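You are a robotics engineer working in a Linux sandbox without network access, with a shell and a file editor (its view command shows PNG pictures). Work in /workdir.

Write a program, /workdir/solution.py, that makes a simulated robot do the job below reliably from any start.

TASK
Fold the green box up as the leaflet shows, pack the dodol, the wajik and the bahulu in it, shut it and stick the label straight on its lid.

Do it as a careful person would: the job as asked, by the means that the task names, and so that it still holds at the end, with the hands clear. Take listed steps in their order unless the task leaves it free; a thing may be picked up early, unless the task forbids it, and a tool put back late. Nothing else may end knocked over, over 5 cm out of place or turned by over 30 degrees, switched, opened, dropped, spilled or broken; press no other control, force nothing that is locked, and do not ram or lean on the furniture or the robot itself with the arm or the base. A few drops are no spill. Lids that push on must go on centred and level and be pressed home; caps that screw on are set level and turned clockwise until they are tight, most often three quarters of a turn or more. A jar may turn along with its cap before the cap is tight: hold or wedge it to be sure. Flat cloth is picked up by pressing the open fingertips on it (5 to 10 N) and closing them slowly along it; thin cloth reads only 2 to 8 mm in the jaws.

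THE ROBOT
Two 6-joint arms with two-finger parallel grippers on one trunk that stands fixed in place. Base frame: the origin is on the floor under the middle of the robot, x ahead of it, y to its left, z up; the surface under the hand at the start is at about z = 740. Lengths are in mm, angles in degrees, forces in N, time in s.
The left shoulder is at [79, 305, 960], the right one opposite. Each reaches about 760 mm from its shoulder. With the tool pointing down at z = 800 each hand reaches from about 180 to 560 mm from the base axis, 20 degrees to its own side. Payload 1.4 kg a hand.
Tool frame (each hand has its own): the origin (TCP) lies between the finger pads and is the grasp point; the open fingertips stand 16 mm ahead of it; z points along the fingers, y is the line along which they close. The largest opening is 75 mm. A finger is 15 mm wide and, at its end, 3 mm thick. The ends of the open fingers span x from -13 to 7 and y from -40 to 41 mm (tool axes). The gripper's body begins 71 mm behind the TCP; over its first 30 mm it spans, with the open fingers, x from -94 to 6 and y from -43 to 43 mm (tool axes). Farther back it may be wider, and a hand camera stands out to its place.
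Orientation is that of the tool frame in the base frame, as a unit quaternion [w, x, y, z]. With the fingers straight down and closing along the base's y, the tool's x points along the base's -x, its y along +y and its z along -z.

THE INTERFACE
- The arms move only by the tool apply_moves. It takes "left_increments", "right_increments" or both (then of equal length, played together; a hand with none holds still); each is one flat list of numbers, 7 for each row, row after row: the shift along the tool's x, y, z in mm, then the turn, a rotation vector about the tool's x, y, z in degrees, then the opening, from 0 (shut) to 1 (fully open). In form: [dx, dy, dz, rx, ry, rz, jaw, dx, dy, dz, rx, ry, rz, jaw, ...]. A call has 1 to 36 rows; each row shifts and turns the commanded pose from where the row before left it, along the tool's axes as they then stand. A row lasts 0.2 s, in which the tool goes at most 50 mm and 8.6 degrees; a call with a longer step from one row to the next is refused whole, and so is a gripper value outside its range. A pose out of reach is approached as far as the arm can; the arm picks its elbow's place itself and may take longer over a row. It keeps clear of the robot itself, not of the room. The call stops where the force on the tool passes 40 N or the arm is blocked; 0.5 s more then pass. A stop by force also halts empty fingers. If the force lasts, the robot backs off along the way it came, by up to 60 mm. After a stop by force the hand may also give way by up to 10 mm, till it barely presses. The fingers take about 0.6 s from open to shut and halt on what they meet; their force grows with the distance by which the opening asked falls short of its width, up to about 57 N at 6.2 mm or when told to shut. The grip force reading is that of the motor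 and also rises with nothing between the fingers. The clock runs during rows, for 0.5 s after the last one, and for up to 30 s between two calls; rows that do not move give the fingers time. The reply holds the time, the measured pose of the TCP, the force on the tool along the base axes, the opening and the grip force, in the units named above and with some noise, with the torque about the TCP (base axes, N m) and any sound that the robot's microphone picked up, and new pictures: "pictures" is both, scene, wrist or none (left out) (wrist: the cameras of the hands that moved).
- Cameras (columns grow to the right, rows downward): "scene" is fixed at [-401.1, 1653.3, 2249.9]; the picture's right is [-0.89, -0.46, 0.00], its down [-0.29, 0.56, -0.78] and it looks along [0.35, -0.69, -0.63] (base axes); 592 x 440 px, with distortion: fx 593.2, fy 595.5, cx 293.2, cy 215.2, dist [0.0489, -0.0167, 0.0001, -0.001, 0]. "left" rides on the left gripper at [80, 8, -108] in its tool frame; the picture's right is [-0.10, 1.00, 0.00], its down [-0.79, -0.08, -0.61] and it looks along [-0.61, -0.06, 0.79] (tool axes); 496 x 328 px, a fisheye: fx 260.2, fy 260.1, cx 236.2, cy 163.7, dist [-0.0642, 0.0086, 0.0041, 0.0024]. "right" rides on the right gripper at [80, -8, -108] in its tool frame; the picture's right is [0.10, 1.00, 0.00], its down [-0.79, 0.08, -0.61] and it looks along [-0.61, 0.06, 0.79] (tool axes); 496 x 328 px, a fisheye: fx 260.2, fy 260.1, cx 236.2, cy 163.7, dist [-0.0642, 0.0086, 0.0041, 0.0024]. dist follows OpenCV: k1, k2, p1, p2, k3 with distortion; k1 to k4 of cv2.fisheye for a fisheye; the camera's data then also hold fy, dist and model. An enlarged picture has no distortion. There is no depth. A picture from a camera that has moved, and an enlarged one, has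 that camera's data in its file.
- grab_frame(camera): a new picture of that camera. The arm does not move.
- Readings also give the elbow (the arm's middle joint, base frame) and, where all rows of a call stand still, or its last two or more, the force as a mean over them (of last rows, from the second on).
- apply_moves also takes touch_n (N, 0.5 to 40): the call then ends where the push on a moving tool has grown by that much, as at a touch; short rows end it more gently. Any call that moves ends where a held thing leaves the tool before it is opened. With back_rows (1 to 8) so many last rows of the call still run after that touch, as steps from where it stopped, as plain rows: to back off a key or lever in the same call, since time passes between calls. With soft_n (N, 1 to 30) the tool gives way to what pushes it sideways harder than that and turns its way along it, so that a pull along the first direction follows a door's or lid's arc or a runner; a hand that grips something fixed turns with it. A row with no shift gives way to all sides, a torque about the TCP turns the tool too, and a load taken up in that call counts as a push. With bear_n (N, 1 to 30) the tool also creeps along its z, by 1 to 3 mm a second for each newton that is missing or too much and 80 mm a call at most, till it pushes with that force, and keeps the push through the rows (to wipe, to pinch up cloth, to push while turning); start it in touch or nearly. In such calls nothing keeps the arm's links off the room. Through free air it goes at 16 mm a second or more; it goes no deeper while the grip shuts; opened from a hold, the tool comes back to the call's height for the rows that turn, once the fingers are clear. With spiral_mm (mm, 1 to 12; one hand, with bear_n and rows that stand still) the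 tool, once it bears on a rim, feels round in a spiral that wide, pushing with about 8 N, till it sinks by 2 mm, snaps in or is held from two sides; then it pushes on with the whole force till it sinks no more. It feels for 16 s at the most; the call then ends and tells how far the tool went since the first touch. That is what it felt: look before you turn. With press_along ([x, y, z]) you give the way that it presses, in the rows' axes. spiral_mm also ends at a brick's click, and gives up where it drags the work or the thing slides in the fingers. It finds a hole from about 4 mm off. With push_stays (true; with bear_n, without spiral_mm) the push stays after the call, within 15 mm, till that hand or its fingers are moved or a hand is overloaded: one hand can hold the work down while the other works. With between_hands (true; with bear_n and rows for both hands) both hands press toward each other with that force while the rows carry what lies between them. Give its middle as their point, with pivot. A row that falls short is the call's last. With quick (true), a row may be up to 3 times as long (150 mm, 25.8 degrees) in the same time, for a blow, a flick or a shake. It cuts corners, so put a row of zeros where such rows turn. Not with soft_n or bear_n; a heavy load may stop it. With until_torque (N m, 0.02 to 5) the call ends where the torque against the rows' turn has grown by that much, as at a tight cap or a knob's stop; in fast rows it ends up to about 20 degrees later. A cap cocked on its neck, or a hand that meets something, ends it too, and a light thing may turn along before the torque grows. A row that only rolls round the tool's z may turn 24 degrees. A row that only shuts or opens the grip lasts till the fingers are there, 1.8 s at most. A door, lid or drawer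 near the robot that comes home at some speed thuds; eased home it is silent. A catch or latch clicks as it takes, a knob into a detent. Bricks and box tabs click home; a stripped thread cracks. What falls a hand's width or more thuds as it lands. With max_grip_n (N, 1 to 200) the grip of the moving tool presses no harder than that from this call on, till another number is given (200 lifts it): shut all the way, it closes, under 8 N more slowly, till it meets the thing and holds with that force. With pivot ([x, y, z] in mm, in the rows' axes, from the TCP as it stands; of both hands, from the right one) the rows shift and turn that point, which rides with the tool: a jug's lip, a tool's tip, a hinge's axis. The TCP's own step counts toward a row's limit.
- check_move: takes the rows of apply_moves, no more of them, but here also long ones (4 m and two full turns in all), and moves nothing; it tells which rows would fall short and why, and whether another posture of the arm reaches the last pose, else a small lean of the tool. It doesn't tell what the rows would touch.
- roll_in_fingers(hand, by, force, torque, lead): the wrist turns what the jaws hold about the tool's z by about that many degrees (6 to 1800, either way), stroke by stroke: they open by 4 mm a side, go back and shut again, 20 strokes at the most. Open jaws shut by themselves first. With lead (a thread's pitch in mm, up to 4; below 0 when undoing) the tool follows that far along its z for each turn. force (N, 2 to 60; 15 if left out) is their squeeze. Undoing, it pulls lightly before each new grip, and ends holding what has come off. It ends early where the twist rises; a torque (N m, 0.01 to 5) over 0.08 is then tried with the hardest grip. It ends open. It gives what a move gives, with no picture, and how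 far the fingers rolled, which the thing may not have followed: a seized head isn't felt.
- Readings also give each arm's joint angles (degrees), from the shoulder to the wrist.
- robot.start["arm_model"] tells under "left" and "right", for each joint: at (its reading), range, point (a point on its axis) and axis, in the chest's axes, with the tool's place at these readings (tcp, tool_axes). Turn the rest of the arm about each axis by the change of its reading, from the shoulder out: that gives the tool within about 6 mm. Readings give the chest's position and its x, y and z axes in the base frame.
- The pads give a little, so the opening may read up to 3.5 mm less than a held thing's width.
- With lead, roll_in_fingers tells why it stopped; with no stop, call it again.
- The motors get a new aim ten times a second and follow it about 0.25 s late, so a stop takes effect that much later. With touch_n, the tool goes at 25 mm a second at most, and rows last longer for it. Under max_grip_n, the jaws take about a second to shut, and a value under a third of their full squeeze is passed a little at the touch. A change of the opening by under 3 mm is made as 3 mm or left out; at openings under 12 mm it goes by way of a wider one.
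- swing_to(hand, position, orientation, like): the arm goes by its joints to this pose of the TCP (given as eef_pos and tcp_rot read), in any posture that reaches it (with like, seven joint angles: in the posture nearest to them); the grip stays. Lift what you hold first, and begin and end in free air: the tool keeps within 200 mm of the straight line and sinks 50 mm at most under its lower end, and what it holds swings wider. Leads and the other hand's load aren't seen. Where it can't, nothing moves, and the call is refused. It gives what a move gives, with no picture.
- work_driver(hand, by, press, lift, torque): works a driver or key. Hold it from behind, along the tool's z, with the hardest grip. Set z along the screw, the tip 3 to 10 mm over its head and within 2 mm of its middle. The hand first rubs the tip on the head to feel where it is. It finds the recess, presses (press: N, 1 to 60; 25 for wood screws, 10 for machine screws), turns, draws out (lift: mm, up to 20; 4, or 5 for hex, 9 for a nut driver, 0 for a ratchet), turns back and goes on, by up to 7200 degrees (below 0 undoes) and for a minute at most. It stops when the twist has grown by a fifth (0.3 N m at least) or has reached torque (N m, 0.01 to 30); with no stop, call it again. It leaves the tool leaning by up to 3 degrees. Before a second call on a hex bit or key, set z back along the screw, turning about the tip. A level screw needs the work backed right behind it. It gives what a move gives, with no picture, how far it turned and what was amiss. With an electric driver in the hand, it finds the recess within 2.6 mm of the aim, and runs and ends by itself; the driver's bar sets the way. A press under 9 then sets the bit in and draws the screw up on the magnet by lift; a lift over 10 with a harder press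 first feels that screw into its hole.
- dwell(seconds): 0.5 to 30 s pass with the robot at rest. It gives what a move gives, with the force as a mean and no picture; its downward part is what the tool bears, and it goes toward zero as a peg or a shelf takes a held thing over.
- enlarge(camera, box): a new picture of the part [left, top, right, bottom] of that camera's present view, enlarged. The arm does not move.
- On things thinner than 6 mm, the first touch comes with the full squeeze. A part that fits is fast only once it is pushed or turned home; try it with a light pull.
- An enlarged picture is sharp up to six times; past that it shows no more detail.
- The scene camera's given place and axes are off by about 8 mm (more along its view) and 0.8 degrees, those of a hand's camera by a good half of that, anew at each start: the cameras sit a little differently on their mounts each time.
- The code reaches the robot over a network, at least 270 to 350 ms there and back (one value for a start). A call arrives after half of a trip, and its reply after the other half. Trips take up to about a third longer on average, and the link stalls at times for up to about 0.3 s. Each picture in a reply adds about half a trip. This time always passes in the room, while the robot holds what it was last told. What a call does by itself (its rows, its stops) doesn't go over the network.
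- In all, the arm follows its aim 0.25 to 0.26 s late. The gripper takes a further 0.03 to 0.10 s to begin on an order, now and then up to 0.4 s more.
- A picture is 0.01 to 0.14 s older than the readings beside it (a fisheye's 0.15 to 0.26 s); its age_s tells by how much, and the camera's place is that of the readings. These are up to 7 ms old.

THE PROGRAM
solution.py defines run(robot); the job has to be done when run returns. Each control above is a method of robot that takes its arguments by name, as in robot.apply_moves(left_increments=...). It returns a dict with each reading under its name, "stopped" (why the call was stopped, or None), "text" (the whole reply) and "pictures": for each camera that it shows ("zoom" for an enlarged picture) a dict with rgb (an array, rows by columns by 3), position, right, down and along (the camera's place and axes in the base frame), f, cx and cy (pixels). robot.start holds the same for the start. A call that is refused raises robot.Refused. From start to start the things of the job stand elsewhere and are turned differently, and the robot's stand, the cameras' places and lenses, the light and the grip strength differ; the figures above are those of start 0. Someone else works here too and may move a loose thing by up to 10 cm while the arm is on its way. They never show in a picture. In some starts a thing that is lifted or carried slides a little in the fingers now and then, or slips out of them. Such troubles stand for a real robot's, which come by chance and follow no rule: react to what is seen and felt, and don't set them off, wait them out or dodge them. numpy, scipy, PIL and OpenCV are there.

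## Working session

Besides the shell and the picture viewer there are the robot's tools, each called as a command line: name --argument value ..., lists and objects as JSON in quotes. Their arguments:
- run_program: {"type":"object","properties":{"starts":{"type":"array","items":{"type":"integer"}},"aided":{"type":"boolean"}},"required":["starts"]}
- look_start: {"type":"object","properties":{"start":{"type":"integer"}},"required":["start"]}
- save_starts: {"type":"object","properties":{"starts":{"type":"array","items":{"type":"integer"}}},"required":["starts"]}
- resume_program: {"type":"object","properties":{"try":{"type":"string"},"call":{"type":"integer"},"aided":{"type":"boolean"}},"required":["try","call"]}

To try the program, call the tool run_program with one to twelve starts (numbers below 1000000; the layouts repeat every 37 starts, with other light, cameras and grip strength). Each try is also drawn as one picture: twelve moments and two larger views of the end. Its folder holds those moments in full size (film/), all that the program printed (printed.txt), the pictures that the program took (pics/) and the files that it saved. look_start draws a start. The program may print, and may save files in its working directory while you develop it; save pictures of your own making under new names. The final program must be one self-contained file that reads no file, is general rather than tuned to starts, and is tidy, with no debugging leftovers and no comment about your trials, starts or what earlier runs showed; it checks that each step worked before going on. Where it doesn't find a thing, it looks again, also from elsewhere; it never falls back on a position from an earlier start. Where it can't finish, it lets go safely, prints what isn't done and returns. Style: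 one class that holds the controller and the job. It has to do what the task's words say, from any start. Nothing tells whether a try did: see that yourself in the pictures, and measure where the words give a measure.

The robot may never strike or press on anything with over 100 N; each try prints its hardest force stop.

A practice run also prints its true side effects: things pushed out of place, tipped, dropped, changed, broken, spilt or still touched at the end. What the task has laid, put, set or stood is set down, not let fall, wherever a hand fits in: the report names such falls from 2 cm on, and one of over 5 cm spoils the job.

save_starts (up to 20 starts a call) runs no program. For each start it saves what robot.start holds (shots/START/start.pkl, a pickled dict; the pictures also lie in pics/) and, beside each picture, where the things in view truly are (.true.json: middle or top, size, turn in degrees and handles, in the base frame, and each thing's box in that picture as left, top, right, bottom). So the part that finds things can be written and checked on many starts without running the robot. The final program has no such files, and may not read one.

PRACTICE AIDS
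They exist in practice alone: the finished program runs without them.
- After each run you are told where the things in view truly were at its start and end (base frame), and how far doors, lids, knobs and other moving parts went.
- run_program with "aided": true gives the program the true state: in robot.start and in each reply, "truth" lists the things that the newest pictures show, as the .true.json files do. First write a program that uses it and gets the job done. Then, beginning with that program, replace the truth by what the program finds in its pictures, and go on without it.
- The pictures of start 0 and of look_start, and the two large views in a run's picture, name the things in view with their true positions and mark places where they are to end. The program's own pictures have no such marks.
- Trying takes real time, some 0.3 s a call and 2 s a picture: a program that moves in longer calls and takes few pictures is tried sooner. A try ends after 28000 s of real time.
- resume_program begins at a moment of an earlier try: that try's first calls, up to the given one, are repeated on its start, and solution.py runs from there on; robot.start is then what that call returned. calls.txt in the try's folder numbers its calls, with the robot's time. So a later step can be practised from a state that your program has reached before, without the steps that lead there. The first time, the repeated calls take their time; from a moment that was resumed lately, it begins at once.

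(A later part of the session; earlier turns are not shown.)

```bash
cd /workdir && cat > an4.py <<'E'
from vis0 import *
D=pickle.load(open('cal9.pkl','rb')); am=pickle.load(open('shots/9/start.pkl','rb'))['arm_model']
for h in H:
    K=Kin(am[h]); d=[x for x in D if x['h']==h]
    for x in d:
        x['q'],_=K.ik(x['A'],x['q']); x['qc'],_=K.ik(x['cmd'],x['q'])
        M,Jc,P=K.fk(x['q'],True); A=Jc[3:].T
        com=[(P[1]+P[2])/2,(P[2]+P[3])/2,P[4],ap(M,[-40,0,-110])]; ms=[1.2,1.0,.4,1.0]
        x['g']=np.array([sum(m*np.cross(c-P[i],[0,0,-9.81])@A[i] for c,m,lv in zip(com,ms,[1,2,3,5]) if lv>=i)/1000 for i in range(6)])
    for name,mask in [('joint+cam',[1]*6+[0]*6+[1]*6+[0]*12),('+base',[1]*18+[0]*12),('joint+cam+flex',[1]*6+[0]*6+[1]*12+[0]*6),('base+flex',[1]*24+[0]*6),('j+c+flex+backlash',[1]*6+[0]*6+[1]*18),('all',[1]*30)]:
        mask=np.array(mask)
        def res(p,reg=True):
            p=p*mask; o=[]
            for x in d:
                S=T(p=K.pt[0]); M=S@ex(p[6:12])@inv(S)@K.fk(x['q']+p[:6]+p[18:24]*x['g']+p[24:30]*np.tanh((x['qc']-x['q'])/.2))@inv(x['A'])@x['C']@ex(p[12:18])
                # compare at the tcp
                At=x['Ct']@inv(x['C'])@x['A']; Am=M@inv(x['C'])@x['A']
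                o.append(np.r_[At[:3,3]-Am[:3,3],rv(At[:3,:3]@Am[:3,:3].T)*4])
            return np.r_[np.ravel(o),p*.1] if reg else np.array(o)
        p=least_squares(res,np.zeros(30)).x*mask; r=res(p,False)
        np.set_printoptions(precision=2)
        print(h,name,'rms',np.sqrt((r**2).mean(0))/[1,1,1,4,4,4],'\n    q',p[:6],'base',p[6:12],'cam',p[12:18],'\n    flex',p[18:24],'bl',p[24:])
E
python3 an4.py
```

```text
left joint+cam rms [2.81 4.05 4.31 0.59 0.59 0.27] 
    q [ 1.01 -2.94  4.38 -6.26 -2.41 -2.62] base [-0. -0.  0. -0. -0.  0.] cam [-0.47  2.91 -2.86 -2.84  1.7   4.42] 
    flex [ 0. -0.  0.  0. -0. -0.] bl [ 0. -0. -0. -0.  0. -0.]
left +base rms [0.87 1.24 1.1  0.28 0.15 0.18] 
    q [-0.77  1.38 -1.   -4.93 -2.94 -2.59] base [ -0.18  -0.97   0.77 -26.8   -0.33   1.37] cam [-0.03  1.35 -0.94  2.97  3.81  5.15] 
    flex [0. 0. 0. 0. 0. 0.] bl [0. 0. 0. 0. 0. 0.]
left joint+cam+flex rms [2.26 3.84 2.33 0.6  0.59 0.24] 
    q [ 1.02 -7.67  5.91 -5.59 -2.33 -1.78] base [ 0.  0. -0. -0. -0.  0.] cam [-0.07  2.39 -2.27 -1.   -1.11  9.91] 
    flex [-0.    0.4  -0.36  1.25  2.45 12.83] bl [0. 0. 0. 0. 0. 0.]
left base+flex rms [0.85 1.2  0.9  0.2  0.16 0.18] 
    q [-0.79  1.47  0.91 -4.51 -2.88 -2.53] base [ -0.34  -1.05   0.79 -27.05  -0.49   1.07] cam [ 0.02  1.3  -0.84  3.15  2.54  6.54] 
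    flex [-0.    0.   -0.52  1.14  0.93  1.95] bl [ 0.  0.  0. -0.  0.  0.]
left j+c+flex+backlash rms [2.09 3.97 2.29 0.57 0.56 0.22] 
    q [ 1.04 -7.62  6.1  -5.59 -2.31 -1.77] base [-0.  0.  0.  0. -0. -0.] cam [-0.15  2.36 -2.28 -0.97 -0.85  9.67] 
    flex [ 0.    0.4  -0.39  1.25  0.9  13.08] bl [-0.02 -0.02 -0.    0.12 -0.28 -0.1 ]
left all rms [0.51 1.09 0.91 0.19 0.14 0.07] 
    q [-0.77  1.29  0.87 -4.37 -2.64 -2.65] base [ -0.37  -0.69   0.77 -27.79  -0.27   1.15] cam [ 0.01  1.37 -0.92  2.72  2.33  6.7 ] 
    flex [ 0.    0.01 -0.57  1.2   0.32  2.12] bl [-0.17  0.02  0.05  0.   -0.09 -0.04]
right joint+cam rms [1.04 1.95 1.29 0.33 0.38 0.21] 
    q [-1.31  1.3  -0.92  2.03  0.62 -1.22] base [-0. -0. -0. -0.  0. -0.] cam [  0.01   0.2   -1.13   0.06   2.54 -10.82] 
    flex [0. 0. 0. 0. 0. 0.] bl [0. 0. 0. 0. 0. 0.]
right +base rms [0.91 0.77 1.2  0.23 0.21 0.14] 
    q [ 0.24  1.75  0.31  1.71 -0.46  0.07] base [ 0.3  -1.52  0.24 13.88 -7.03  0.25] cam [-0.07 -0.03 -0.85  0.78  1.87 -9.63] 
    flex [0. 0. 0. 0. 0. 0.] bl [ 0.  0.  0.  0. -0. -0.]
right joint+cam+flex rms [0.98 1.66 1.31 0.31 0.32 0.2 ] 
    q [-1.3   1.91  2.38  2.26  0.58 -1.94] base [-0.  0. -0.  0.  0.  0.] cam [  0.01  -0.29  -0.59   1.57   1.8  -10.16] 
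    flex [-0.   -0.06 -0.8   1.23 -0.33 -6.35] bl [ 0. -0.  0.  0. -0. -0.]
right base+flex rms [0.86 0.71 0.99 0.17 0.22 0.13] 
    q [ 0.21  1.76  2.65  2.25 -0.36 -0.38] base [ 0.61 -1.68  0.21 13.89 -6.21 -1.6 ] cam [-0.01 -0.3  -0.55  1.78  0.97 -8.62] 
    flex [-0.    0.01 -0.6   1.05  0.94 -2.17] bl [ 0. -0.  0.  0. -0. -0.]
right j+c+flex+backlash rms [0.83 1.25 0.92 0.31 0.32 0.15] 
    q [-1.29  1.52  0.56  2.17  0.6  -1.83] base [-0. -0. -0. -0.  0.  0.] cam [  0.    -0.21  -0.68   1.28   2.16 -10.94] 
    flex [-0.   -0.01 -0.39  0.85 -0.54 -6.7 ] bl [-0.26 -0.07  0.18  0.09 -0.06 -0.08]
right all rms [0.74 0.75 0.76 0.14 0.2  0.08] 
    q [ 0.15  1.48  0.75  2.34 -0.03 -0.38] base [ 0.54 -1.17  0.16 11.84 -6.4  -1.31] cam [-0.02 -0.23 -0.62  1.62  1.1  -9.22] 
    flex [ 0.    0.04 -0.29  0.75  0.31 -2.88] bl [-0.17 -0.05  0.13  0.03 -0.07 -0.08]
```

```bash
cd /workdir && cat >> lib0.py <<'E'
import sys
_out=open('out.txt','w') if 'solution' in str(globals().get('__file__','solution')) else sys.stdout
_p=print
def print(*a): _p(*a,file=_out,flush=True)
E
cat > e2.py <<'E'
def run(robot):
    b=Bot(robot); sc=robot.start['pictures']['scene']
    def zoomat(p,w):
        u=project(sc,p); h=w*.375
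        u=np.clip(u,[w/2,h],[591-w/2,439-h])
        b.zoom('scene',[u[0]-w/2,u[1]-h,u[0]+w/2,u[1]+h])
    p=np.array([330,-20,850.]); v=p-sc['position']; v/=np.linalg.norm(v)
    z=np.array([0,0,-1.]); z=z-v*(z@v); z/=np.linalg.norm(z)
    z2=np.cross(v,z)
    b.move(left=T(DOWN,(300,380,1000)))
    for name in ('y','x'):
        best=None
        for a in range(0,360,10):
          for sg in (1,-1):
            zz=rot(v,a)@z
            if zz[2]>0.1: continue
            R=np.c_[np.cross(sg*v,zz),sg*v,zz] if name=='y' else np.c_[sg*v,np.cross(zz,sg*v),zz]
            if name=='x' and sg==1: continue
            q,e=b.kin['right'].ik(T(R,p),b.q('right'))
            m=np.minimum(q-b.kin['right'].rng[:,0],b.kin['right'].rng[:,1]-q).min()
            if e<1 and (best is None or m>best[0]): best=(m,R,q)
        print(name,best)
        b.jaw['right']=1
        b.move(right=T(DOWN,(300,-100,920)))
        b.go(right=T(best[1],p),n=1); b.show(name,'right')
        zoomat(b.at('right')[:3]@[-20,0,-50,1],200); zoomat(b.at('right')[:3]@[0,0,-5,1],99)
        b.jaw['right']=0; b.move(right=b.cmd['right'],hold=4,pictures='wrist')
        zoomat(b.at('right')[:3]@[0,0,-5,1],99)
    b.save()
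E
cat lib0.py e2.py > solution.py
```

```text
(no output)
```

run_program --starts '[9]'

```text
start 9: the program ran to its end; ended at 23 s after 15 calls; force stops 0; side effects: none; picture: runs/006_start9/film.png
truly, at the start (base frame, mm): green box middle [311.0, 24.0, 741.0], turned -86.0 degrees; dodol middle [483.0, 202.0, 749.0], turned -97.0 degrees; green box inside top [315.0, 25.0, 743.0], turned -86.0 degrees; wajik middle [446.0, 346.0, 749.0], turned 127.0 degrees; bahulu middle [280.0, 440.0, 749.0], turned -47.0 degrees; label middle [361.0, -349.0, 815.0], turned -69.0 degrees; green box right front ear middle [234.0, -99.0, 741.0], turned to -0.0 degrees (shut 90.0, open 0.0); green box right outer wall middle [319.0, -105.0, 741.0], turned to -0.0 degrees (shut 90.0, open 0.0); green box front wall middle [226.0, 19.0, 741.0], turned to 0.0 degrees (shut 90.0, open 0.0); green box right wall top middle [321.0, -140.0, 741.0], turned to 0.0 degrees (shut 90.0, open 0.0); green box left inner wall middle [299.0, 223.0, 741.0], turned to 0.0 degrees (shut 90.0, open 0.0); green box right inner wall middle [323.0, -174.0, 741.0], turned to 0.0 degrees (shut 90.0, open 0.0); green box right back ear middle [402.0, -89.0, 741.0], turned to 0.0 degrees (shut 90.0, open 0.0); green box left wall top middle [301.0, 189.0, 741.0], turned to 0.0 degrees (shut 90.0, open 0.0); green box back wall middle [396.0, 30.0, 741.0], turned to -0.0 degrees (shut 90.0, open 0.0); green box left outer wall middle [303.0, 154.0, 741.0], turned to -0.0 degrees (shut 90.0, open 0.0)
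truly, at the end (base frame, mm): green box middle [311.0, 24.0, 741.0], turned -86.0 degrees; dodol middle [483.0, 202.0, 749.0], turned -97.0 degrees; green box inside top [315.0, 25.0, 743.0], turned -86.0 degrees; wajik middle [446.0, 346.0, 749.0], turned 127.0 degrees; bahulu middle [280.0, 440.0, 749.0], turned -47.0 degrees; label middle [361.0, -349.0, 815.0], turned -69.0 degrees; green box right outer wall middle [319.0, -105.0, 741.0], turned to -0.0 degrees (shut 90.0, open 0.0); green box back wall middle [396.0, 30.0, 741.0], turned to -0.0 degrees (shut 90.0, open 0.0); green box right back ear middle [402.0, -89.0, 741.0], turned to 0.0 degrees (shut 90.0, open 0.0); green box right wall top middle [321.0, -140.0, 741.0], turned to 0.0 degrees (shut 90.0, open 0.0); green box front wall middle [226.0, 19.0, 741.0], turned to 0.0 degrees (shut 90.0, open 0.0); green box right front ear middle [234.0, -99.0, 741.0], turned to -0.0 degrees (shut 90.0, open 0.0); green box right inner wall middle [323.0, -174.0, 741.0], turned to 0.0 degrees (shut 90.0, open 0.0); green box lid middle [480.0, 35.0, 741.0], turned to -0.0 degrees (shut 90.0, open 0.0); green box right lid wing middle [487.0, -75.0, 741.0], turned to 0.0 degrees (shut 90.0, open 0.0); green box left back ear middle [388.0, 148.0, 741.0], turned to 0.0 degrees (shut 90.0, open 0.0)
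truly, parts that move: green box right front ear turns from 90 (shut) to 0 (open) degrees: -0 at the start, -0 to -0 on the way, -0 at the end; green box right outer wall turns from 90 (shut) to 0 (open) degrees: -0 at the start, -0 to -0 on the way, -0 at the end; green box front wall turns from 90 (shut) to 0 (open) degrees: 0 at the start, 0 to 0 on the way, 0 at the end; green box right wall top turns from 90 (shut) to 0 (open) degrees: 0 at the start, 0 to 0 on the way, 0 at the end; green box left inner wall turns from 90 (shut) to 0 (open) degrees: 0 at the start, 0 to 0 on the way, 0 at the end; green box right inner wall turns from 90 (shut) to 0 (open) degrees: 0 at the start, 0 to 0 on the way, 0 at the end; green box right back ear turns from 90 (shut) to 0 (open) degrees: 0 at the start, 0 to 0 on the way, 0 at the end; green box left wall top turns from 90 (shut) to 0 (open) degrees: 0 at the start, 0 to 0 on the way, 0 at the end
```

```bash
cd /workdir; d=$(ls -d runs/* | tail -1); cat $d/out.txt | cut -c1-200 | head -40;  python3 mont.py v/a.png 3 1 $d/pics/*zoom.png
```

```text
y (np.float64(18.02226543301049), array([[-0.6,  0.2,  0.8],
       [-0.4,  0.7, -0.5],
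       [-0.7, -0.6, -0.4]]), array([ 66.3,  50.1,  81.5,  70. , 155.7,  69.3]))
y r 6.9 [330.8 -19.6 849.7] cmd- [-0.3  1.5  0.8] [-0.6 -0.5  0.3] F [0.0, -1.9, 0.1] q [ 66.3  50.3  81.2  70.1 155.7  69.3] 75.0
x (np.float64(17.92723524443325), array([[-0.2, -0.6,  0.8],
       [-0.7, -0.4, -0.5],
       [ 0.6, -0.7, -0.4]]), array([ 69.4,  60.1,  77.5,  70.1, 154.4, -13.9]))
x r 18.9 [329.7 -20.4 848.7] cmd- [ 0.1 -0.2 -2.1] [-0.4 -0.4  0.6] F [0.6, -0.1, 1.8] q [ 69.5  60.1  77.9  69.6 154.3 -14.3] 75.0
```

View /workdir/v/a.png

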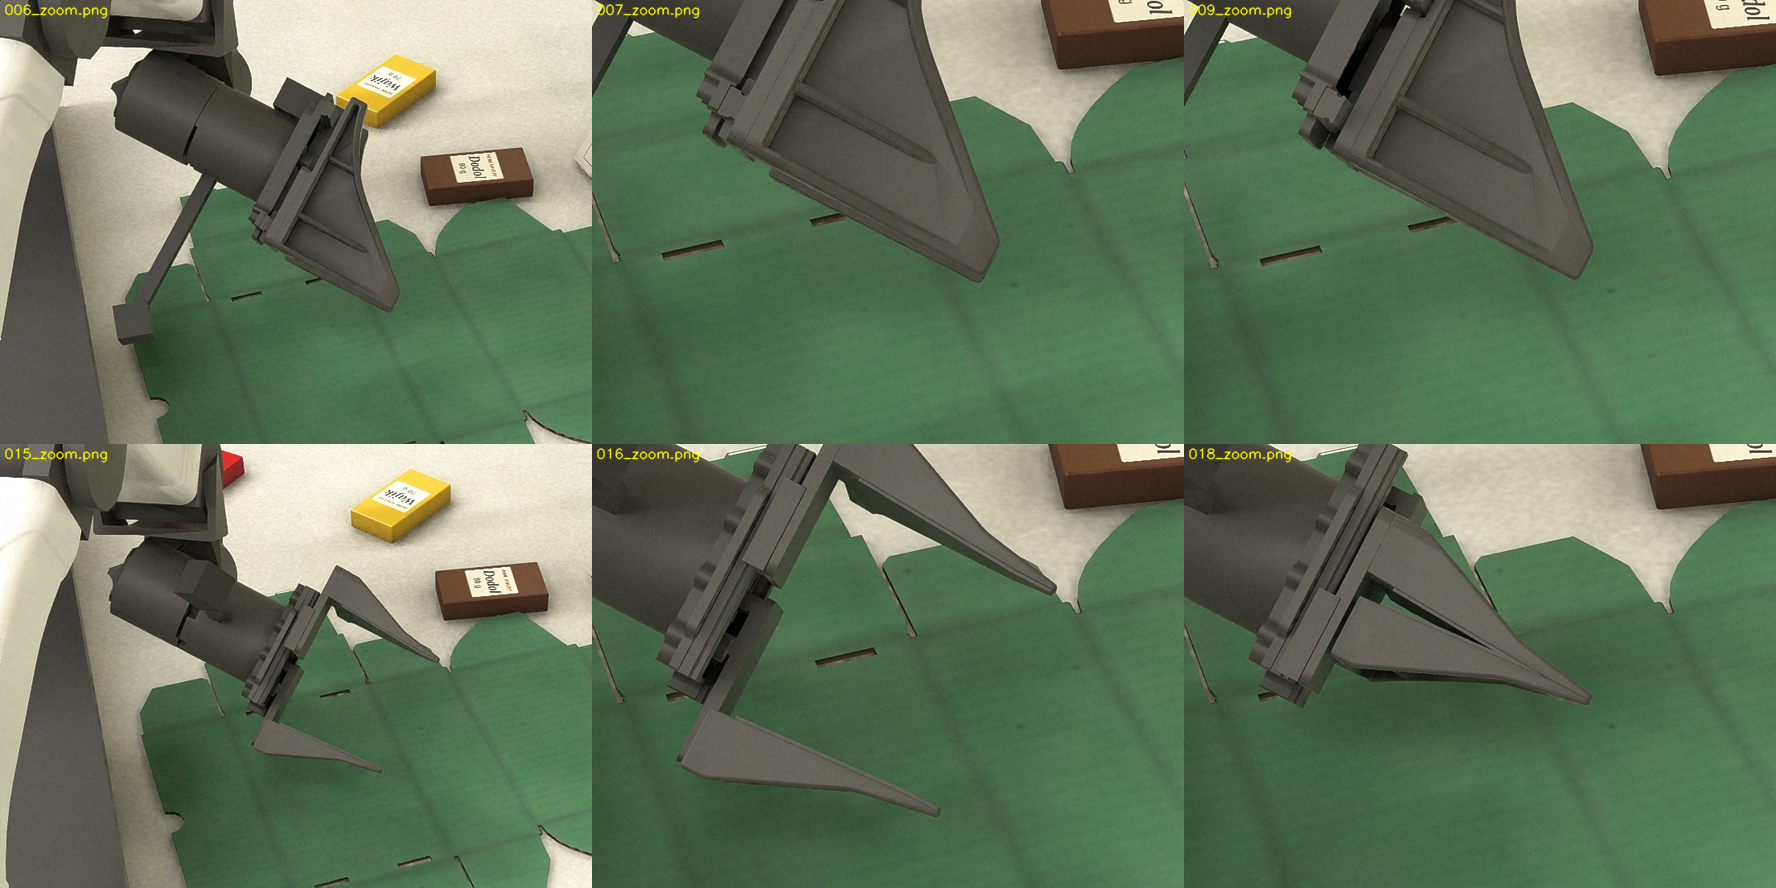

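```bash
cd /workdir && cat > an5.py <<'E'
from vis0 import *
L=pickle.load(open('runs/006_start9/log.pkl','rb'))
Z=[(k,e['pictures']['zoom']) for k,e in enumerate(L) if 'zoom' in e['pictures']]
ims=[]
for (k,c),mode in zip([Z[0],Z[2],Z[3],Z[5]],'yyxx'):
    A=pose([e for e in L[:k] if 'right_eef_pos' in e][-1],'right')
    big=c['f']<2500
    S=2.6 if big else 5
    w=np.arange(-130,130,1/S) if big else np.arange(-80,40,1/S); z=np.arange(-240,40,1/S) if big else np.arange(-105,40,1/S)
    if not big and mode=='x': w=np.arange(-60,60,1/S)
    W,ZZ=np.meshgrid(w,z)
    P=np.stack([W,0*W,ZZ] if mode=='y' else [0*W,W,ZZ],-1)
    u=project(c,ap(A,P)).astype(np.float32); im=cv2.remap(c['rgb'],u[...,0],u[...,1],cv2.INTER_CUBIC)
    im=np.clip(im*1.5,0,255).astype(np.uint8)
    st=20 if big else 10
    for a in range(-240,140,st):
        x=int((a-w[0])*S); y=int((a-z[0])*S)
        im[::4,x:x+1]=(255,255,0) if x>=0 else im[::4,x:x+1]
        if y>=0: im[y:y+1,::4]=(255,255,0)
        cv2.putText(im,str(a),(x-10,24),0,.35,(255,0,0)); cv2.putText(im,str(a),(0,y),0,.35,(255,0,0))
    ims.append(im[:720,:,::-1].copy())
cv2.imwrite('v/a.png',np.hstack([ims[0],ims[1],ims[3]]))
E
python3 an5.py
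```

```text
(no output)
```

View /workdir/v/a.png

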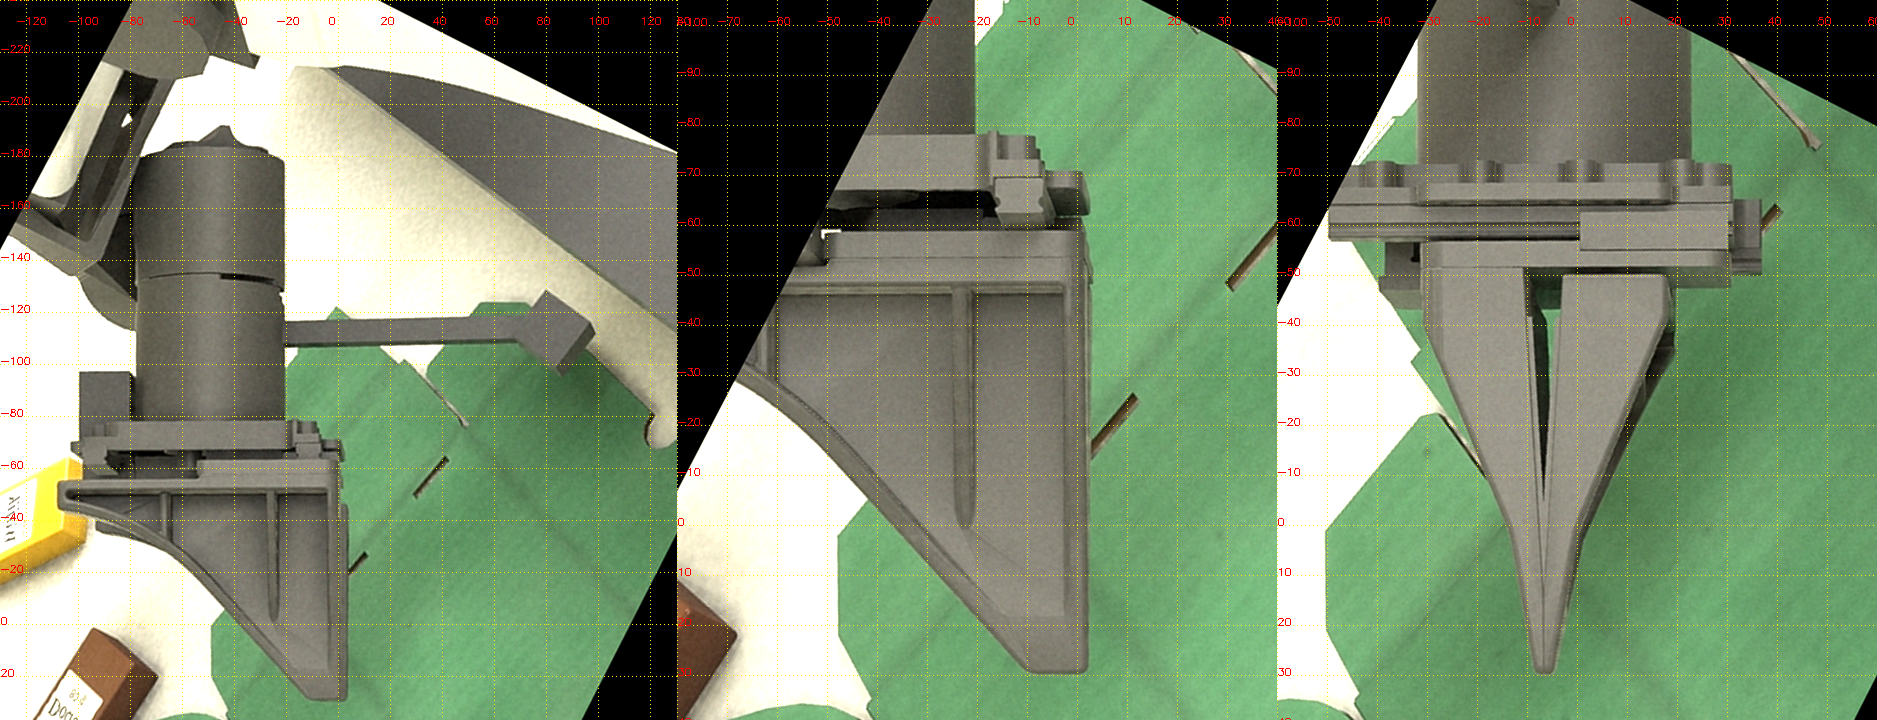

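```bash
cd /workdir
cat > an6.py <<'E'
from vis0 import *
import lib0; print=lib0._p
np.set_printoptions(precision=2)
L=pickle.load(open('runs/005_start9/log.pkl','rb')); am=pickle.load(open('shots/9/start.pkl','rb'))['arm_model']
for h in H:
    K=Kin(am[h]); last=None;R=[]
    for e in L:
        if h+'_eef_pos' not in e: continue
        q,_=K.ik(pose(e,h),np.array(e[h+'_joint angles'])[J]); qc,_=K.ik(e['cmd'][h],q)
        if last is not None and abs(qc-last).max()>1: R.append(np.r_[qc-last,qc-q])
        last=qc
    R=np.array(R)
    for j in range(6):
        print(h,j,'+',R[R[:,j]>2,6+j],'-',R[R[:,j]<-2,6+j])
E
python3 an6.py
```

```text
left 0 + [0.05 0.32 0.35 0.3  0.2  0.21 0.26 0.41] - [-0.01 -0.33 -0.32 -0.11 -0.18 -0.22 -0.55]
left 1 + [ 0.1   0.55  0.98  0.43  1.07  0.69 -0.49] - [-1.1  -0.8   0.35 -1.14 -0.82 -0.85 -1.05 -1.22  0.64]
left 2 + [ 0.62  0.51 -0.05  0.59 -0.12  0.28  0.48 -1.26] - [ 0.34 -0.98 -0.93  1.9  -0.56  3.34  0.25]
left 3 + [ 0.07  0.72 -0.81  0.49 -1.27  0.23  1.18] - [ 0.5  -0.71 -0.81 -0.01 -0.74 -0.52 -0.58 -0.59]
left 4 + [0.41 0.52 0.66 0.88] - [-0.51 -0.23 -0.57 -0.44]
left 5 + [0.28 0.44 0.42 0.65 0.45 0.48] - [-0.35 -0.63 -0.51 -0.52 -0.38 -0.75 -0.44 -0.67 -0.43 -0.89]
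right 0 + [ 0.05  0.17 -0.05  0.22  0.02  0.01  0.21  0.01] - [-0.08 -0.29 -0.38 -0.3  -0.18  0.05  0.03]
right 1 + [0.68 1.23 1.09 0.83 0.61 1.48] - [ 0.77 -0.93 -0.99 -0.93 -1.05 -1.42 -0.94 -1.21 -1.22  0.04]
right 2 + [-1.26  0.37  1.19  0.58  0.51  0.91  0.49  1.05 -1.26] - [-1.18 -0.97 -0.49 -0.16 -2.1  -0.18]
right 3 + [0.97 0.83 0.9  0.07 1.67 0.34 0.58] - [ 1.22 -0.5  -1.14 -0.77 -0.81 -0.38 -0.73 -0.83]
right 4 + [0.41 0.64 0.74 0.55] - [-0.62 -0.49 -0.32 -0.25]
right 5 + [0.39 0.02 0.56 0.47 0.62 0.63] - [-0.08 -0.51 -0.39 -0.59 -0.56 -0.67 -0.64 -0.36 -0.56 -0.21]
```

```bash
cd /workdir && cat > an7.py <<'E'
from vis0 import *
import lib0; print=lib0._p
np.set_printoptions(precision=2)
L=pickle.load(open('runs/005_start9/log.pkl','rb')); am=pickle.load(open('shots/9/start.pkl','rb'))['arm_model']
for h in H:
    K=Kin(am[h]); R=[]
    for e in L:
        if h+'_eef_pos' not in e: continue
        q,_=K.ik(pose(e,h),np.array(e[h+'_joint angles'])[J]); qc,_=K.ik(e['cmd'][h],q)
        _,Jc,_=K.fk(q,True); tau=Jc.T@np.r_[np.array(e[h+'_wrist_force'])/1000,e[h+'_moment']]
        R.append(np.r_[np.radians(qc-q),-tau])
    R=np.array(R)
    for j in range(6): print(h,j,np.polyfit(R[:,j],R[:,6+j],1),np.corrcoef(R[:,j],R[:,6+j])[0,1].round(2))
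E
python3 an7.py
```

```text
left 0 [13.   -0.03] 0.23
left 1 [-5.5  -0.06] -0.25
left 2 [ 6.9  -0.15] 0.25
left 3 [-18.35  -0.08] -0.57
left 4 [-0.08  0.01] -0.01
left 5 [ 1.61 -0.  ] 0.25
right 0 [-5.05 -0.04] -0.1
right 1 [-5.73 -0.08] -0.37
right 2 [18.43  0.08] 0.64
right 3 [-17.08   0.08] -0.7
right 4 [-0.78  0.03] -0.08
right 5 [ 1.82 -0.02] 0.22
```

```bash
cd /workdir && cat > an7.py <<'E'
from vis0 import *
import lib0; print=lib0._p
np.set_printoptions(precision=2)
L=pickle.load(open('runs/005_start9/log.pkl','rb')); am=pickle.load(open('shots/9/start.pkl','rb'))['arm_model']
for h in H:
    K=Kin(am[h]); E=[e for e in L if h+'_eef_pos' in e]; C0=E[0]['cmd'][h]
    E=[e for i,e in enumerate(E) if i>0 and abs(e['cmd'][h]-E[i-1]['cmd'][h]).max()>.01]
    Q=np.array([K.ik(pose(e,h),np.array(e[h+'_joint angles'])[J])[0] for e in E])
    def res(x):
        N=T(ex(x)[:3,:3]@DOWN,C0[:3,3]+x[3:6])
        QC=np.array([K.ik(N@inv(C0)@e['cmd'][h],q)[0] for e,q in zip(E,Q)])
        d=np.diff(QC,axis=0); 
        return (((QC-Q)[1:]-x[6:]*np.tanh(d))*(abs(d)>2)).ravel()
    r=least_squares(res,np.r_[np.zeros(6),.3,1,.8,.7,.5,.5],loss='cauchy',f_scale=.2,diff_step=None,x_scale=1,max_nfev=15,jac='3-point')
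    print(h,r.x,'reading',rv(C0[:3,:3]@DOWN),np.median(abs(r.fun[r.fun!=0])))
E
sed -i 's/if np.linalg.norm(e)<0.02: break/if np.linalg.norm(e)<0.02 and k>2: break/' lib0.py; python3 an7.py
```

```text
left [-0.06  1.54  0.05 -0.43  0.26  0.05  0.27  0.82  0.5   0.51  0.47  0.5 ] reading [-0.34  1.26  0.  ] 0.11982924660706404
right [ 0.9   0.16  0.4  -0.97 -0.23 -0.69  0.15  0.97  0.74  0.75  0.48  0.52] reading [ 1.03 -0.11  0.34] 0.11284724888852316
```

```bash
cd /workdir && cat > lib1.py <<'E'
FRIC=np.array([.22,.9,.62,.63,.48,.5]); KP=np.array([80,80,80,10,10,10.])
def ap(M,P): return np.asarray(P,float)@M[:3,:3].T+M[:3,3]
def ex(x): return T(Rot.from_rotvec(np.radians(x[:3])).as_matrix(),x[3:6])
def unit(v): v=np.array(v,float); return v/np.linalg.norm(v)
class Cal:
    def __init__(s,K,p): s.K=K; s.p=np.array(p,float)
    def grav(s,q):
        M,Jc,P=s.K.fk(q,True); A=Jc[3:].T
        com=[(P[1]+P[2])/2,(P[2]+P[3])/2,P[4],ap(M,[-40,0,-110])]; ms=[1.2,1.0,.4,1.0]
        return np.array([sum(m*np.cross(c-P[i],[0,0,-9.81])@A[i] for c,m,lv in zip(com,ms,[1,2,3,5]) if lv>=i)/1000 for i in range(6)])
    def base(s): S=T(p=s.K.pt[0]); return S@ex(s.p[6:12])@inv(S)
    def fk(s,q): return s.base()@s.K.fk(q+s.p[:6]+s.p[18:24]*s.grav(q))
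    def ik(s,G,q):
        for k in range(2):
            d=s.p[:6]+s.p[18:24]*s.grav(q); K=s.K; rng=K.rng; K.rng=rng+d[:,None]
            qq,e=K.ik(inv(s.base())@G,q+d); K.rng=rng; q=qq-d
        return q,e
class Bot2(Bot):
    def __init__(s,robot,cal):
        super().__init__(robot)
        s.cal={h:Cal(s.kin[h],cal[h]) for h in H}
        s.qg={h:s.qr(h) for h in H}; s.sg={h:np.zeros(6) for h in H}; s.F={h:np.zeros(3) for h in H}
        s.goal={h:s.cal[h].fk(s.qg[h]) for h in H}
    def qr(s,h): return s.kin[h].ik(s.at(h),s.q(h))[0]
    def true(s,h): return s.cal[h].fk(s.qr(h))
    def command(s,h,q,F):
        M,Jc,P=s.kin[h].fk(q,True); tip=M[:3,2]*16
        tau=Jc.T@np.r_[F/1000,np.cross(tip,F)/1000]
        return s.kin[h].fk(np.clip(q+FRIC*s.sg[h]+np.degrees(tau/KP),s.kin[h].rng[:,0]+.3,s.kin[h].rng[:,1]-.3))
    def plan(s,h,ways,step,turn):
        out=[]
        for w in ways:
            if isinstance(w,np.ndarray): w=dict(G=w)
            G=w.get('G',s.goal[h]); F=np.array(w.get('F',s.F[h]),float); jaw=w.get('jaw',s.jaw[h]); C=s.goal[h]
            a,b=ap(C,[0,0,16]),ap(G,[0,0,16]); v=rv(C[:3,:3].T@G[:3,:3])
            n=max(w.get('n',1),int(np.ceil(max(np.linalg.norm(b-a)/w.get('step',step),np.linalg.norm(v)/turn)-1e-6)))
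            for k in range(1,n+1):
                N=T(C[:3,:3]@Rot.from_rotvec(np.radians(v)*k/n).as_matrix(),a+(b-a)*k/n)@T(p=(0,0,-16))
                q,e=s.cal[h].ik(N,s.qg[h])
                if e>2: print('UNREACH',h,N[:3,3],q,round(e))
                s.sg[h]=np.clip(s.sg[h]+(q-s.qg[h])/.25,-1,1); s.qg[h]=q
                out.append((s.command(h,q,s.F[h]+(F-s.F[h])*k/n),jaw))
            s.goal[h]=G; s.F[h]=F; s.jaw[h]=jaw
        return out
    def send(s,R,**kw):
        n=max(len(v) for v in R.values()); rows={h:[] for h in R}
        for h in R: R[h]=R[h]+[R[h][-1]]*(n-len(R[h]))
        for i in range(n):
            D={h:inv(s.cmd[h])@R[h][i][0] for h in R}
            m=int(np.ceil(max(max(np.linalg.norm(d[:3,3])/49,np.linalg.norm(rv(d[:3,:3]))/8.5) for d in D.values())+1e-9))
            for h in R:
                C=np.eye(4)
                for k in range(1,m+1):
                    N=ex(np.r_[rv(D[h][:3,:3]),D[h][:3,3]]*k/m); d=inv(C)@N; C=N
                    rows[h].append(np.r_[d[:3,3],rv(d[:3,:3]),R[h][i][1]])
                s.cmd[h]=R[h][i][0]
        n=len(rows[h]); pics=kw.pop('pictures',None)
        for i in range(0,n,36):
            k=dict(kw)
            if pics and i+36>=n: k['pictures']=pics
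            r=s.note(s.robot.apply_moves(**{h+'_increments':[float(x) for x in np.ravel(rows[h][i:i+36])] for h in R},**k))
            if r['stopped']: print('  STOP',r['stopped'][:200]); raise RuntimeError('stop')
        return r
    def do(s,step=25,turn=7,**kw):
        g={h:kw.pop(h) for h in H if h in kw}
        return s.send({h:s.plan(h,v if isinstance(v,list) else [v],step,turn) for h,v in g.items()},**kw)
    def settle(s,*hs,n=1):
        for k in range(n):
            R={}
            for h in hs:
                e=s.qg[h]-s.qr(h); s.sg[h]=np.where(abs(e)>.15,np.where(np.sign(e)==np.sign(s.sg[h]),s.sg[h]+e/FRIC,np.sign(e)),s.sg[h])
                R[h]=[(s.command(h,s.qg[h],s.F[h]),s.jaw[h])]
            s.send(R)
    def box(s): t=s.truth['green box']; return T(rot('z',t['yaw']),t['centre'][:2]+[740])
    def state(s,tag,*hs,B=None):
        B=s.box() if B is None else B; o=f"[{len(s.log)-1}] {tag} t={s.r['t']}"
        for h in hs:
            M=s.true(h); o+=f" | {h[0]} tip{ap(inv(B)@M,[0,0,16])} err{B[:3,:3].T@(ap(M,[0,0,16])-ap(s.goal[h],[0,0,16]))} F{B[:3,:3].T@s.r[h+'_wrist_force']} w{s.r[h+'_grip_width']}"
        print(o); tr=s.log[-1].get('truth',[]); 
        print('      ',[(t['centre'],t['yaw'],t['tilt']) for t in tr if t['name']=='green box'],{''.join(w[0] for w in t['name'].split()[2:]):t['now'] for t in tr if 'now' in t and abs(t['now'])>1},[v for k,v in s.r.items() if 'sound' in k or 'heard' in k])
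def tool(B,tip,z,x=None,y=None,off=(0,0,16)):
    z=unit(z)
    if x is not None: x=unit(np.array(x)-z*(z@x)); y=np.cross(z,x)
    else: y=unit(np.array(y)-z*(z@y)); x=np.cross(y,z)
    return B@T(np.c_[x,y,z],tip)@T(p=-np.array(off,float))
CAL9={'left':[-0.79,1.47,0.91,-4.51,-2.88,-2.53,-0.34,-1.05,0.79,-27.05,-0.49,1.07,0.02,1.3,-0.84,3.15,2.54,6.54,0,0,-0.52,1.14,0.93,1.95],
'right':[0.21,1.76,2.65,2.25,-0.36,-0.38,0.61,-1.68,0.21,13.89,-6.21,-1.6,-0.01,-0.3,-0.55,1.78,0.97,-8.62,0,0.01,-0.6,1.05,0.94,-2.17]}
def sn(a): return np.sin(np.radians(a))
def cs(a): return np.cos(np.radians(a))
E
cat > t1.py <<'E'
exec(open('lib0.py').read().replace("open('out.txt','w') if","sys.stdout if")); exec(open('lib1.py').read())
am=pickle.load(open('shots/9/start.pkl','rb'))['arm_model']
B=T(rot('z',-86),(311,24,740))
for h in H:
    K=Kin(am[h]); C=Cal(K,CAL9[h])
    if h=='right':
      for th in (30,45,60):
        for sg in (1,-1):
            print(th,sg,C.ik(tool(B,(238,0,0),(-sn(th),0,-cs(th)),x=(0,sg,0),off=(0,37.5*sg,16)),np.array([30,40,80,50,90,0.])))
    else:
        print(C.ik(tool(B,(-30,0,3),(0,0,-1),x=(-1,0,0)),np.array([30,40,80,50,90,0.])))
E
python3 t1.py
```

```text
(array([ 47.6,  43.2,  98.5,  43.4,  92.4, -37.4]), np.float64(1.745361911824638e-07))
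30 1 (array([  10.9,   12.3,  151.5,    8.2,   60.7, -118. ]), np.float64(190.1056556289225))
30 -1 (array([  6.6,  29. , 126. ,  19.9,  60.6,   3.8]), np.float64(5.649474743204629e-08))
45 1 (array([  -0.3,   16.3,  150.9,   12.6,   45.8, -118. ]), np.float64(239.04388465108033))
45 -1 (array([ -1.7,  34.3, 123.7,  23.7,  45.9,  -7. ]), np.float64(1.1073251371155718e-07))
60 1 (array([  -9.6,   23.7,  145.7,   27.4,   33.3, -118. ]), np.float64(307.26131210714556))
60 -1 (array([ -8.5,  43.9, 116.6,  35.4,  32.9, -22.4]), np.float64(5.286512376724195e-07))
```

```bash
cd /workdir && cat > e3.py <<'E'
def run(robot):
    b=Bot2(robot,CAL9); B=b.box()
    try:
        def sp(x,z,th): return tool(B,(x,0,z),(-sn(th),0,-cs(th)),x=(0,-1,0),off=(0,-37.5,16))
        def arc(ph,r=120): return sp(98.3+r*cs(ph)+1.5*sn(ph),1.5+r*sn(ph)-1.5*cs(ph),np.clip(65-ph,0,45))
        hold=lambda z:tool(B,(-50,0,z),(0,0,-1),x=(-1,0,0))
        b.do(left=[dict(G=hold(80),jaw=0),dict(G=hold(12),step=10)],right=[sp(242,100,45),dict(G=sp(242,10,45),step=10)])
        b.settle('left','right'); b.state('above','left','right')
        for f in (0,3,6,9):
            b.do(left=dict(G=hold(3),F=(0,0,-f),n=3)); b.state('hold%d'%f,'left')
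        b.do(right=dict(G=sp(242,1.5,45),F=(0,0,-1.5),n=4)); b.state('down','right')
        for x in (234,228,222,216):
            b.do(right=dict(G=sp(x,1.5,45),n=3),pictures='wrist' if x==216 else None); b.state('in%d'%x,'right')
        cur=0
        for ph in (15,30,60,90,120):
            b.do(right=[dict(G=arc(a),F=(0,0,0)) for a in np.arange(cur,ph+1,3)],pictures='scene' if ph in(30,90,120) else None); b.state('lift%d'%ph,'right')
            if ph>=30:
                cur=max(3,ph-60)
                b.do(right=[arc(a) for a in np.arange(ph,cur-1,-3)],pictures='scene' if ph>=90 else None); b.state('back%d'%cur,'right')
            else: cur=ph
        b.note(robot.dwell(seconds=10)); b.state('dwell','left')
    finally: b.save()
E
cat lib0.py lib1.py e3.py > solution.py
```

```text
(no output)
```

run_program --starts '[9]' --aided true

```text
start 9: the program crashed; ended at 6 s after 2 calls; force stops 1, the hardest at 46 N; side effects: raya label feed is still touched; picture: runs/007_start9/film.png
truly, at the start (base frame, mm): green box middle [311.0, 24.0, 741.0], turned -86.0 degrees; dodol middle [483.0, 202.0, 749.0], turned -97.0 degrees; green box inside top [315.0, 25.0, 743.0], turned -86.0 degrees; wajik middle [446.0, 346.0, 749.0], turned 127.0 degrees; bahulu middle [280.0, 440.0, 749.0], turned -47.0 degrees; label middle [361.0, -349.0, 815.0], turned -69.0 degrees; green box right front ear middle [234.0, -99.0, 741.0], turned to -0.0 degrees (shut 90.0, open 0.0); green box right outer wall middle [319.0, -105.0, 741.0], turned to -0.0 degrees (shut 90.0, open 0.0); green box front wall middle [226.0, 19.0, 741.0], turned to 0.0 degrees (shut 90.0, open 0.0); green box right wall top middle [321.0, -140.0, 741.0],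 turned to 0.0 degrees (shut 90.0, open 0.0); green box left inner wall middle [299.0, 223.0, 741.0], turned to 0.0 degrees (shut 90.0, open 0.0); green box right inner wall middle [323.0, -174.0, 741.0], turned to 0.0 degrees (shut 90.0, open 0.0); green box right back ear middle [402.0, -89.0, 741.0], turned to 0.0 degrees (shut 90.0, open 0.0); green box left wall top middle [301.0, 189.0, 741.0], turned to 0.0 degrees (shut 90.0, open 0.0); green box back wall middle [396.0, 30.0, 741.0], turned to -0.0 degrees (shut 90.0, open 0.0); green box left outer wall middle [303.0, 154.0, 741.0], turned to -0.0 degrees (shut 90.0, open 0.0)
truly, at the end (base frame, mm): green box middle [311.0, 24.0, 741.0], turned -86.0 degrees; dodol middle [483.0, 202.0, 749.0], turned -97.0 degrees; green box inside top [315.0, 25.0, 743.0], turned -86.0 degrees; wajik middle [446.0, 346.0, 749.0], turned 127.0 degrees; bahulu middle [280.0, 440.0, 749.0], turned -47.0 degrees; label middle [361.0, -349.0, 815.0], turned -69.0 degrees; green box left outer wall middle [303.0, 154.0, 741.0], turned to -0.0 degrees (shut 90.0, open 0.0); green box right inner wall middle [323.0, -174.0, 741.0], turned to 0.0 degrees (shut 90.0, open 0.0); green box front wall middle [226.0, 19.0, 741.0], turned to 0.0 degrees (shut 90.0, open 0.0); green box back wall middle [396.0, 30.0, 741.0], turned to -0.0 degrees (shut 90.0, open 0.0); green box right wall top middle [321.0, -140.0, 741.0], turned to 0.0 degrees (shut 90.0, open 0.0); green box left front ear middle [220.0, 138.0, 741.0], turned to -0.0 degrees (shut 90.0, open 0.0); green box left back ear middle [388.0, 148.0, 741.0], turned to 0.0 degrees (shut 90.0, open 0.0); green box left wall top middle [301.0, 189.0, 741.0], turned to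 0.0 degrees (shut 90.0, open 0.0); green box right outer wall middle [319.0, -105.0, 741.0], turned to -0.0 degrees (shut 90.0, open 0.0); green box left inner wall middle [299.0, 223.0, 741.0], turned to 0.0 degrees (shut 90.0, open 0.0)
truly, parts that move: green box right front ear turns from 90 (shut) to 0 (open) degrees: -0 at the start, -0 to -0 on the way, -0 at the end; green box right outer wall turns from 90 (shut) to 0 (open) degrees: -0 at the start, -0 to -0 on the way, -0 at the end; green box front wall turns from 90 (shut) to 0 (open) degrees: 0 at the start, 0 to 0 on the way, 0 at the end; green box right wall top turns from 90 (shut) to 0 (open) degrees: 0 at the start, 0 to 0 on the way, 0 at the end; green box left inner wall turns from 90 (shut) to 0 (open) degrees: 0 at the start, 0 to 0 on the way, 0 at the end; green box right inner wall turns from 90 (shut) to 0 (open) degrees: 0 at the start, 0 to 0 on the way, 0 at the end; green box right back ear turns from 90 (shut) to 0 (open) degrees: 0 at the start, 0 to 0 on the way, 0 at the end; green box left wall top turns from 90 (shut) to 0 (open) degrees: 0 at the start, 0 to 0 on the way, 0 at the end
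Traceback (most recent call last):
  File "solution.py", line 211, in run
    b.settle('left','right'); b.state('above','left','right')
    ~~~~~~~~^^^^^^^^^^^^^^^^
  File "solution.py", line 187, in settle
    s.send(R)
    ~~~~~~^^^
  File "solution.py", line 176, in send
    if r['stopped']: print('  STOP',r['stopped'][:200]); raise RuntimeError('stop')
                                                         ^^^^^^^^^^^^^^^^^^^^^^^^^^
RuntimeError: stop
```

```bash
cd /workdir; d=$(ls -d runs/* | tail -1); cat $d/out.txt | cut -c1-220 ;  python3 mont.py v/a.png 3 1 $(ls $d/pics/*.png | tail -6)
```

```text
  STOP stopped in row 1 (right hand): the force on the tool passed its limit at 46 N (the readings are from after the stop); the commanded pose is now the measured one
```

View /workdir/v/a.png

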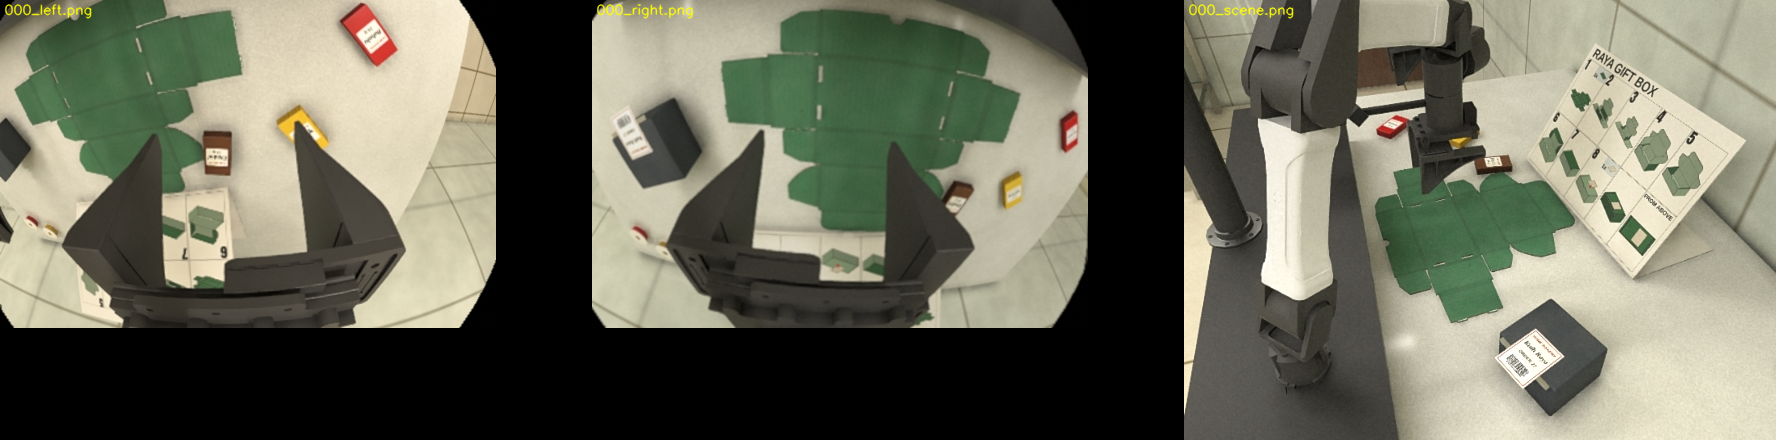

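```bash
cd /workdir && cat > e3.py <<'E'
def run(robot):
    b=Bot2(robot,CAL9); B=b.box()
    try:
        def sp(x,z,th): return tool(B,(-x,0,z),(sn(th),0,-cs(th)),x=(0,-1,0),off=(0,37.5,16))
        def arc(ph,r=120): return sp(98.3+r*cs(ph)+1.5*sn(ph),1.5+r*sn(ph)-1.5*cs(ph),np.clip(65-ph,0,45))
        hold=lambda z:tool(B,(70,0,z),(0,0,-1),x=(1,-.3,0))
        b.do(right=[dict(G=hold(80),jaw=0),dict(G=hold(12),step=10)],left=[sp(242,100,45),dict(G=sp(242,10,45),step=10)])
        b.settle('left','right'); b.state('above','left','right')
        for f in (0,3,6,9):
            b.do(right=dict(G=hold(3),F=(0,0,-f),n=3)); b.state('hold%d'%f,'right')
        b.do(left=dict(G=sp(242,1.5,45),F=(0,0,-1.5),n=4)); b.state('down','left')
        for x in (234,228,222,216):
            b.do(left=dict(G=sp(x,1.5,45),n=3),pictures='wrist' if x==216 else None); b.state('in%d'%x,'left')
        cur=0
        for ph in (15,30,60,90,120):
            b.do(left=[dict(G=arc(a),F=(0,0,0)) for a in np.arange(cur,ph+1,3)],pictures='wrist' if ph in(30,90,120) else None); b.state('lift%d'%ph,'left')
            if ph>=30:
                cur=max(3,ph-60)
                b.do(left=[arc(a) for a in np.arange(ph,cur-1,-3)],pictures='wrist' if ph>=90 else None); b.state('back%d'%cur,'left')
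            else: cur=ph
        b.note(robot.dwell(seconds=10)); b.state('dwell','left')
    finally: b.save()
E
cat lib0.py lib1.py e3.py > solution.py
```

```text
(no output)
```

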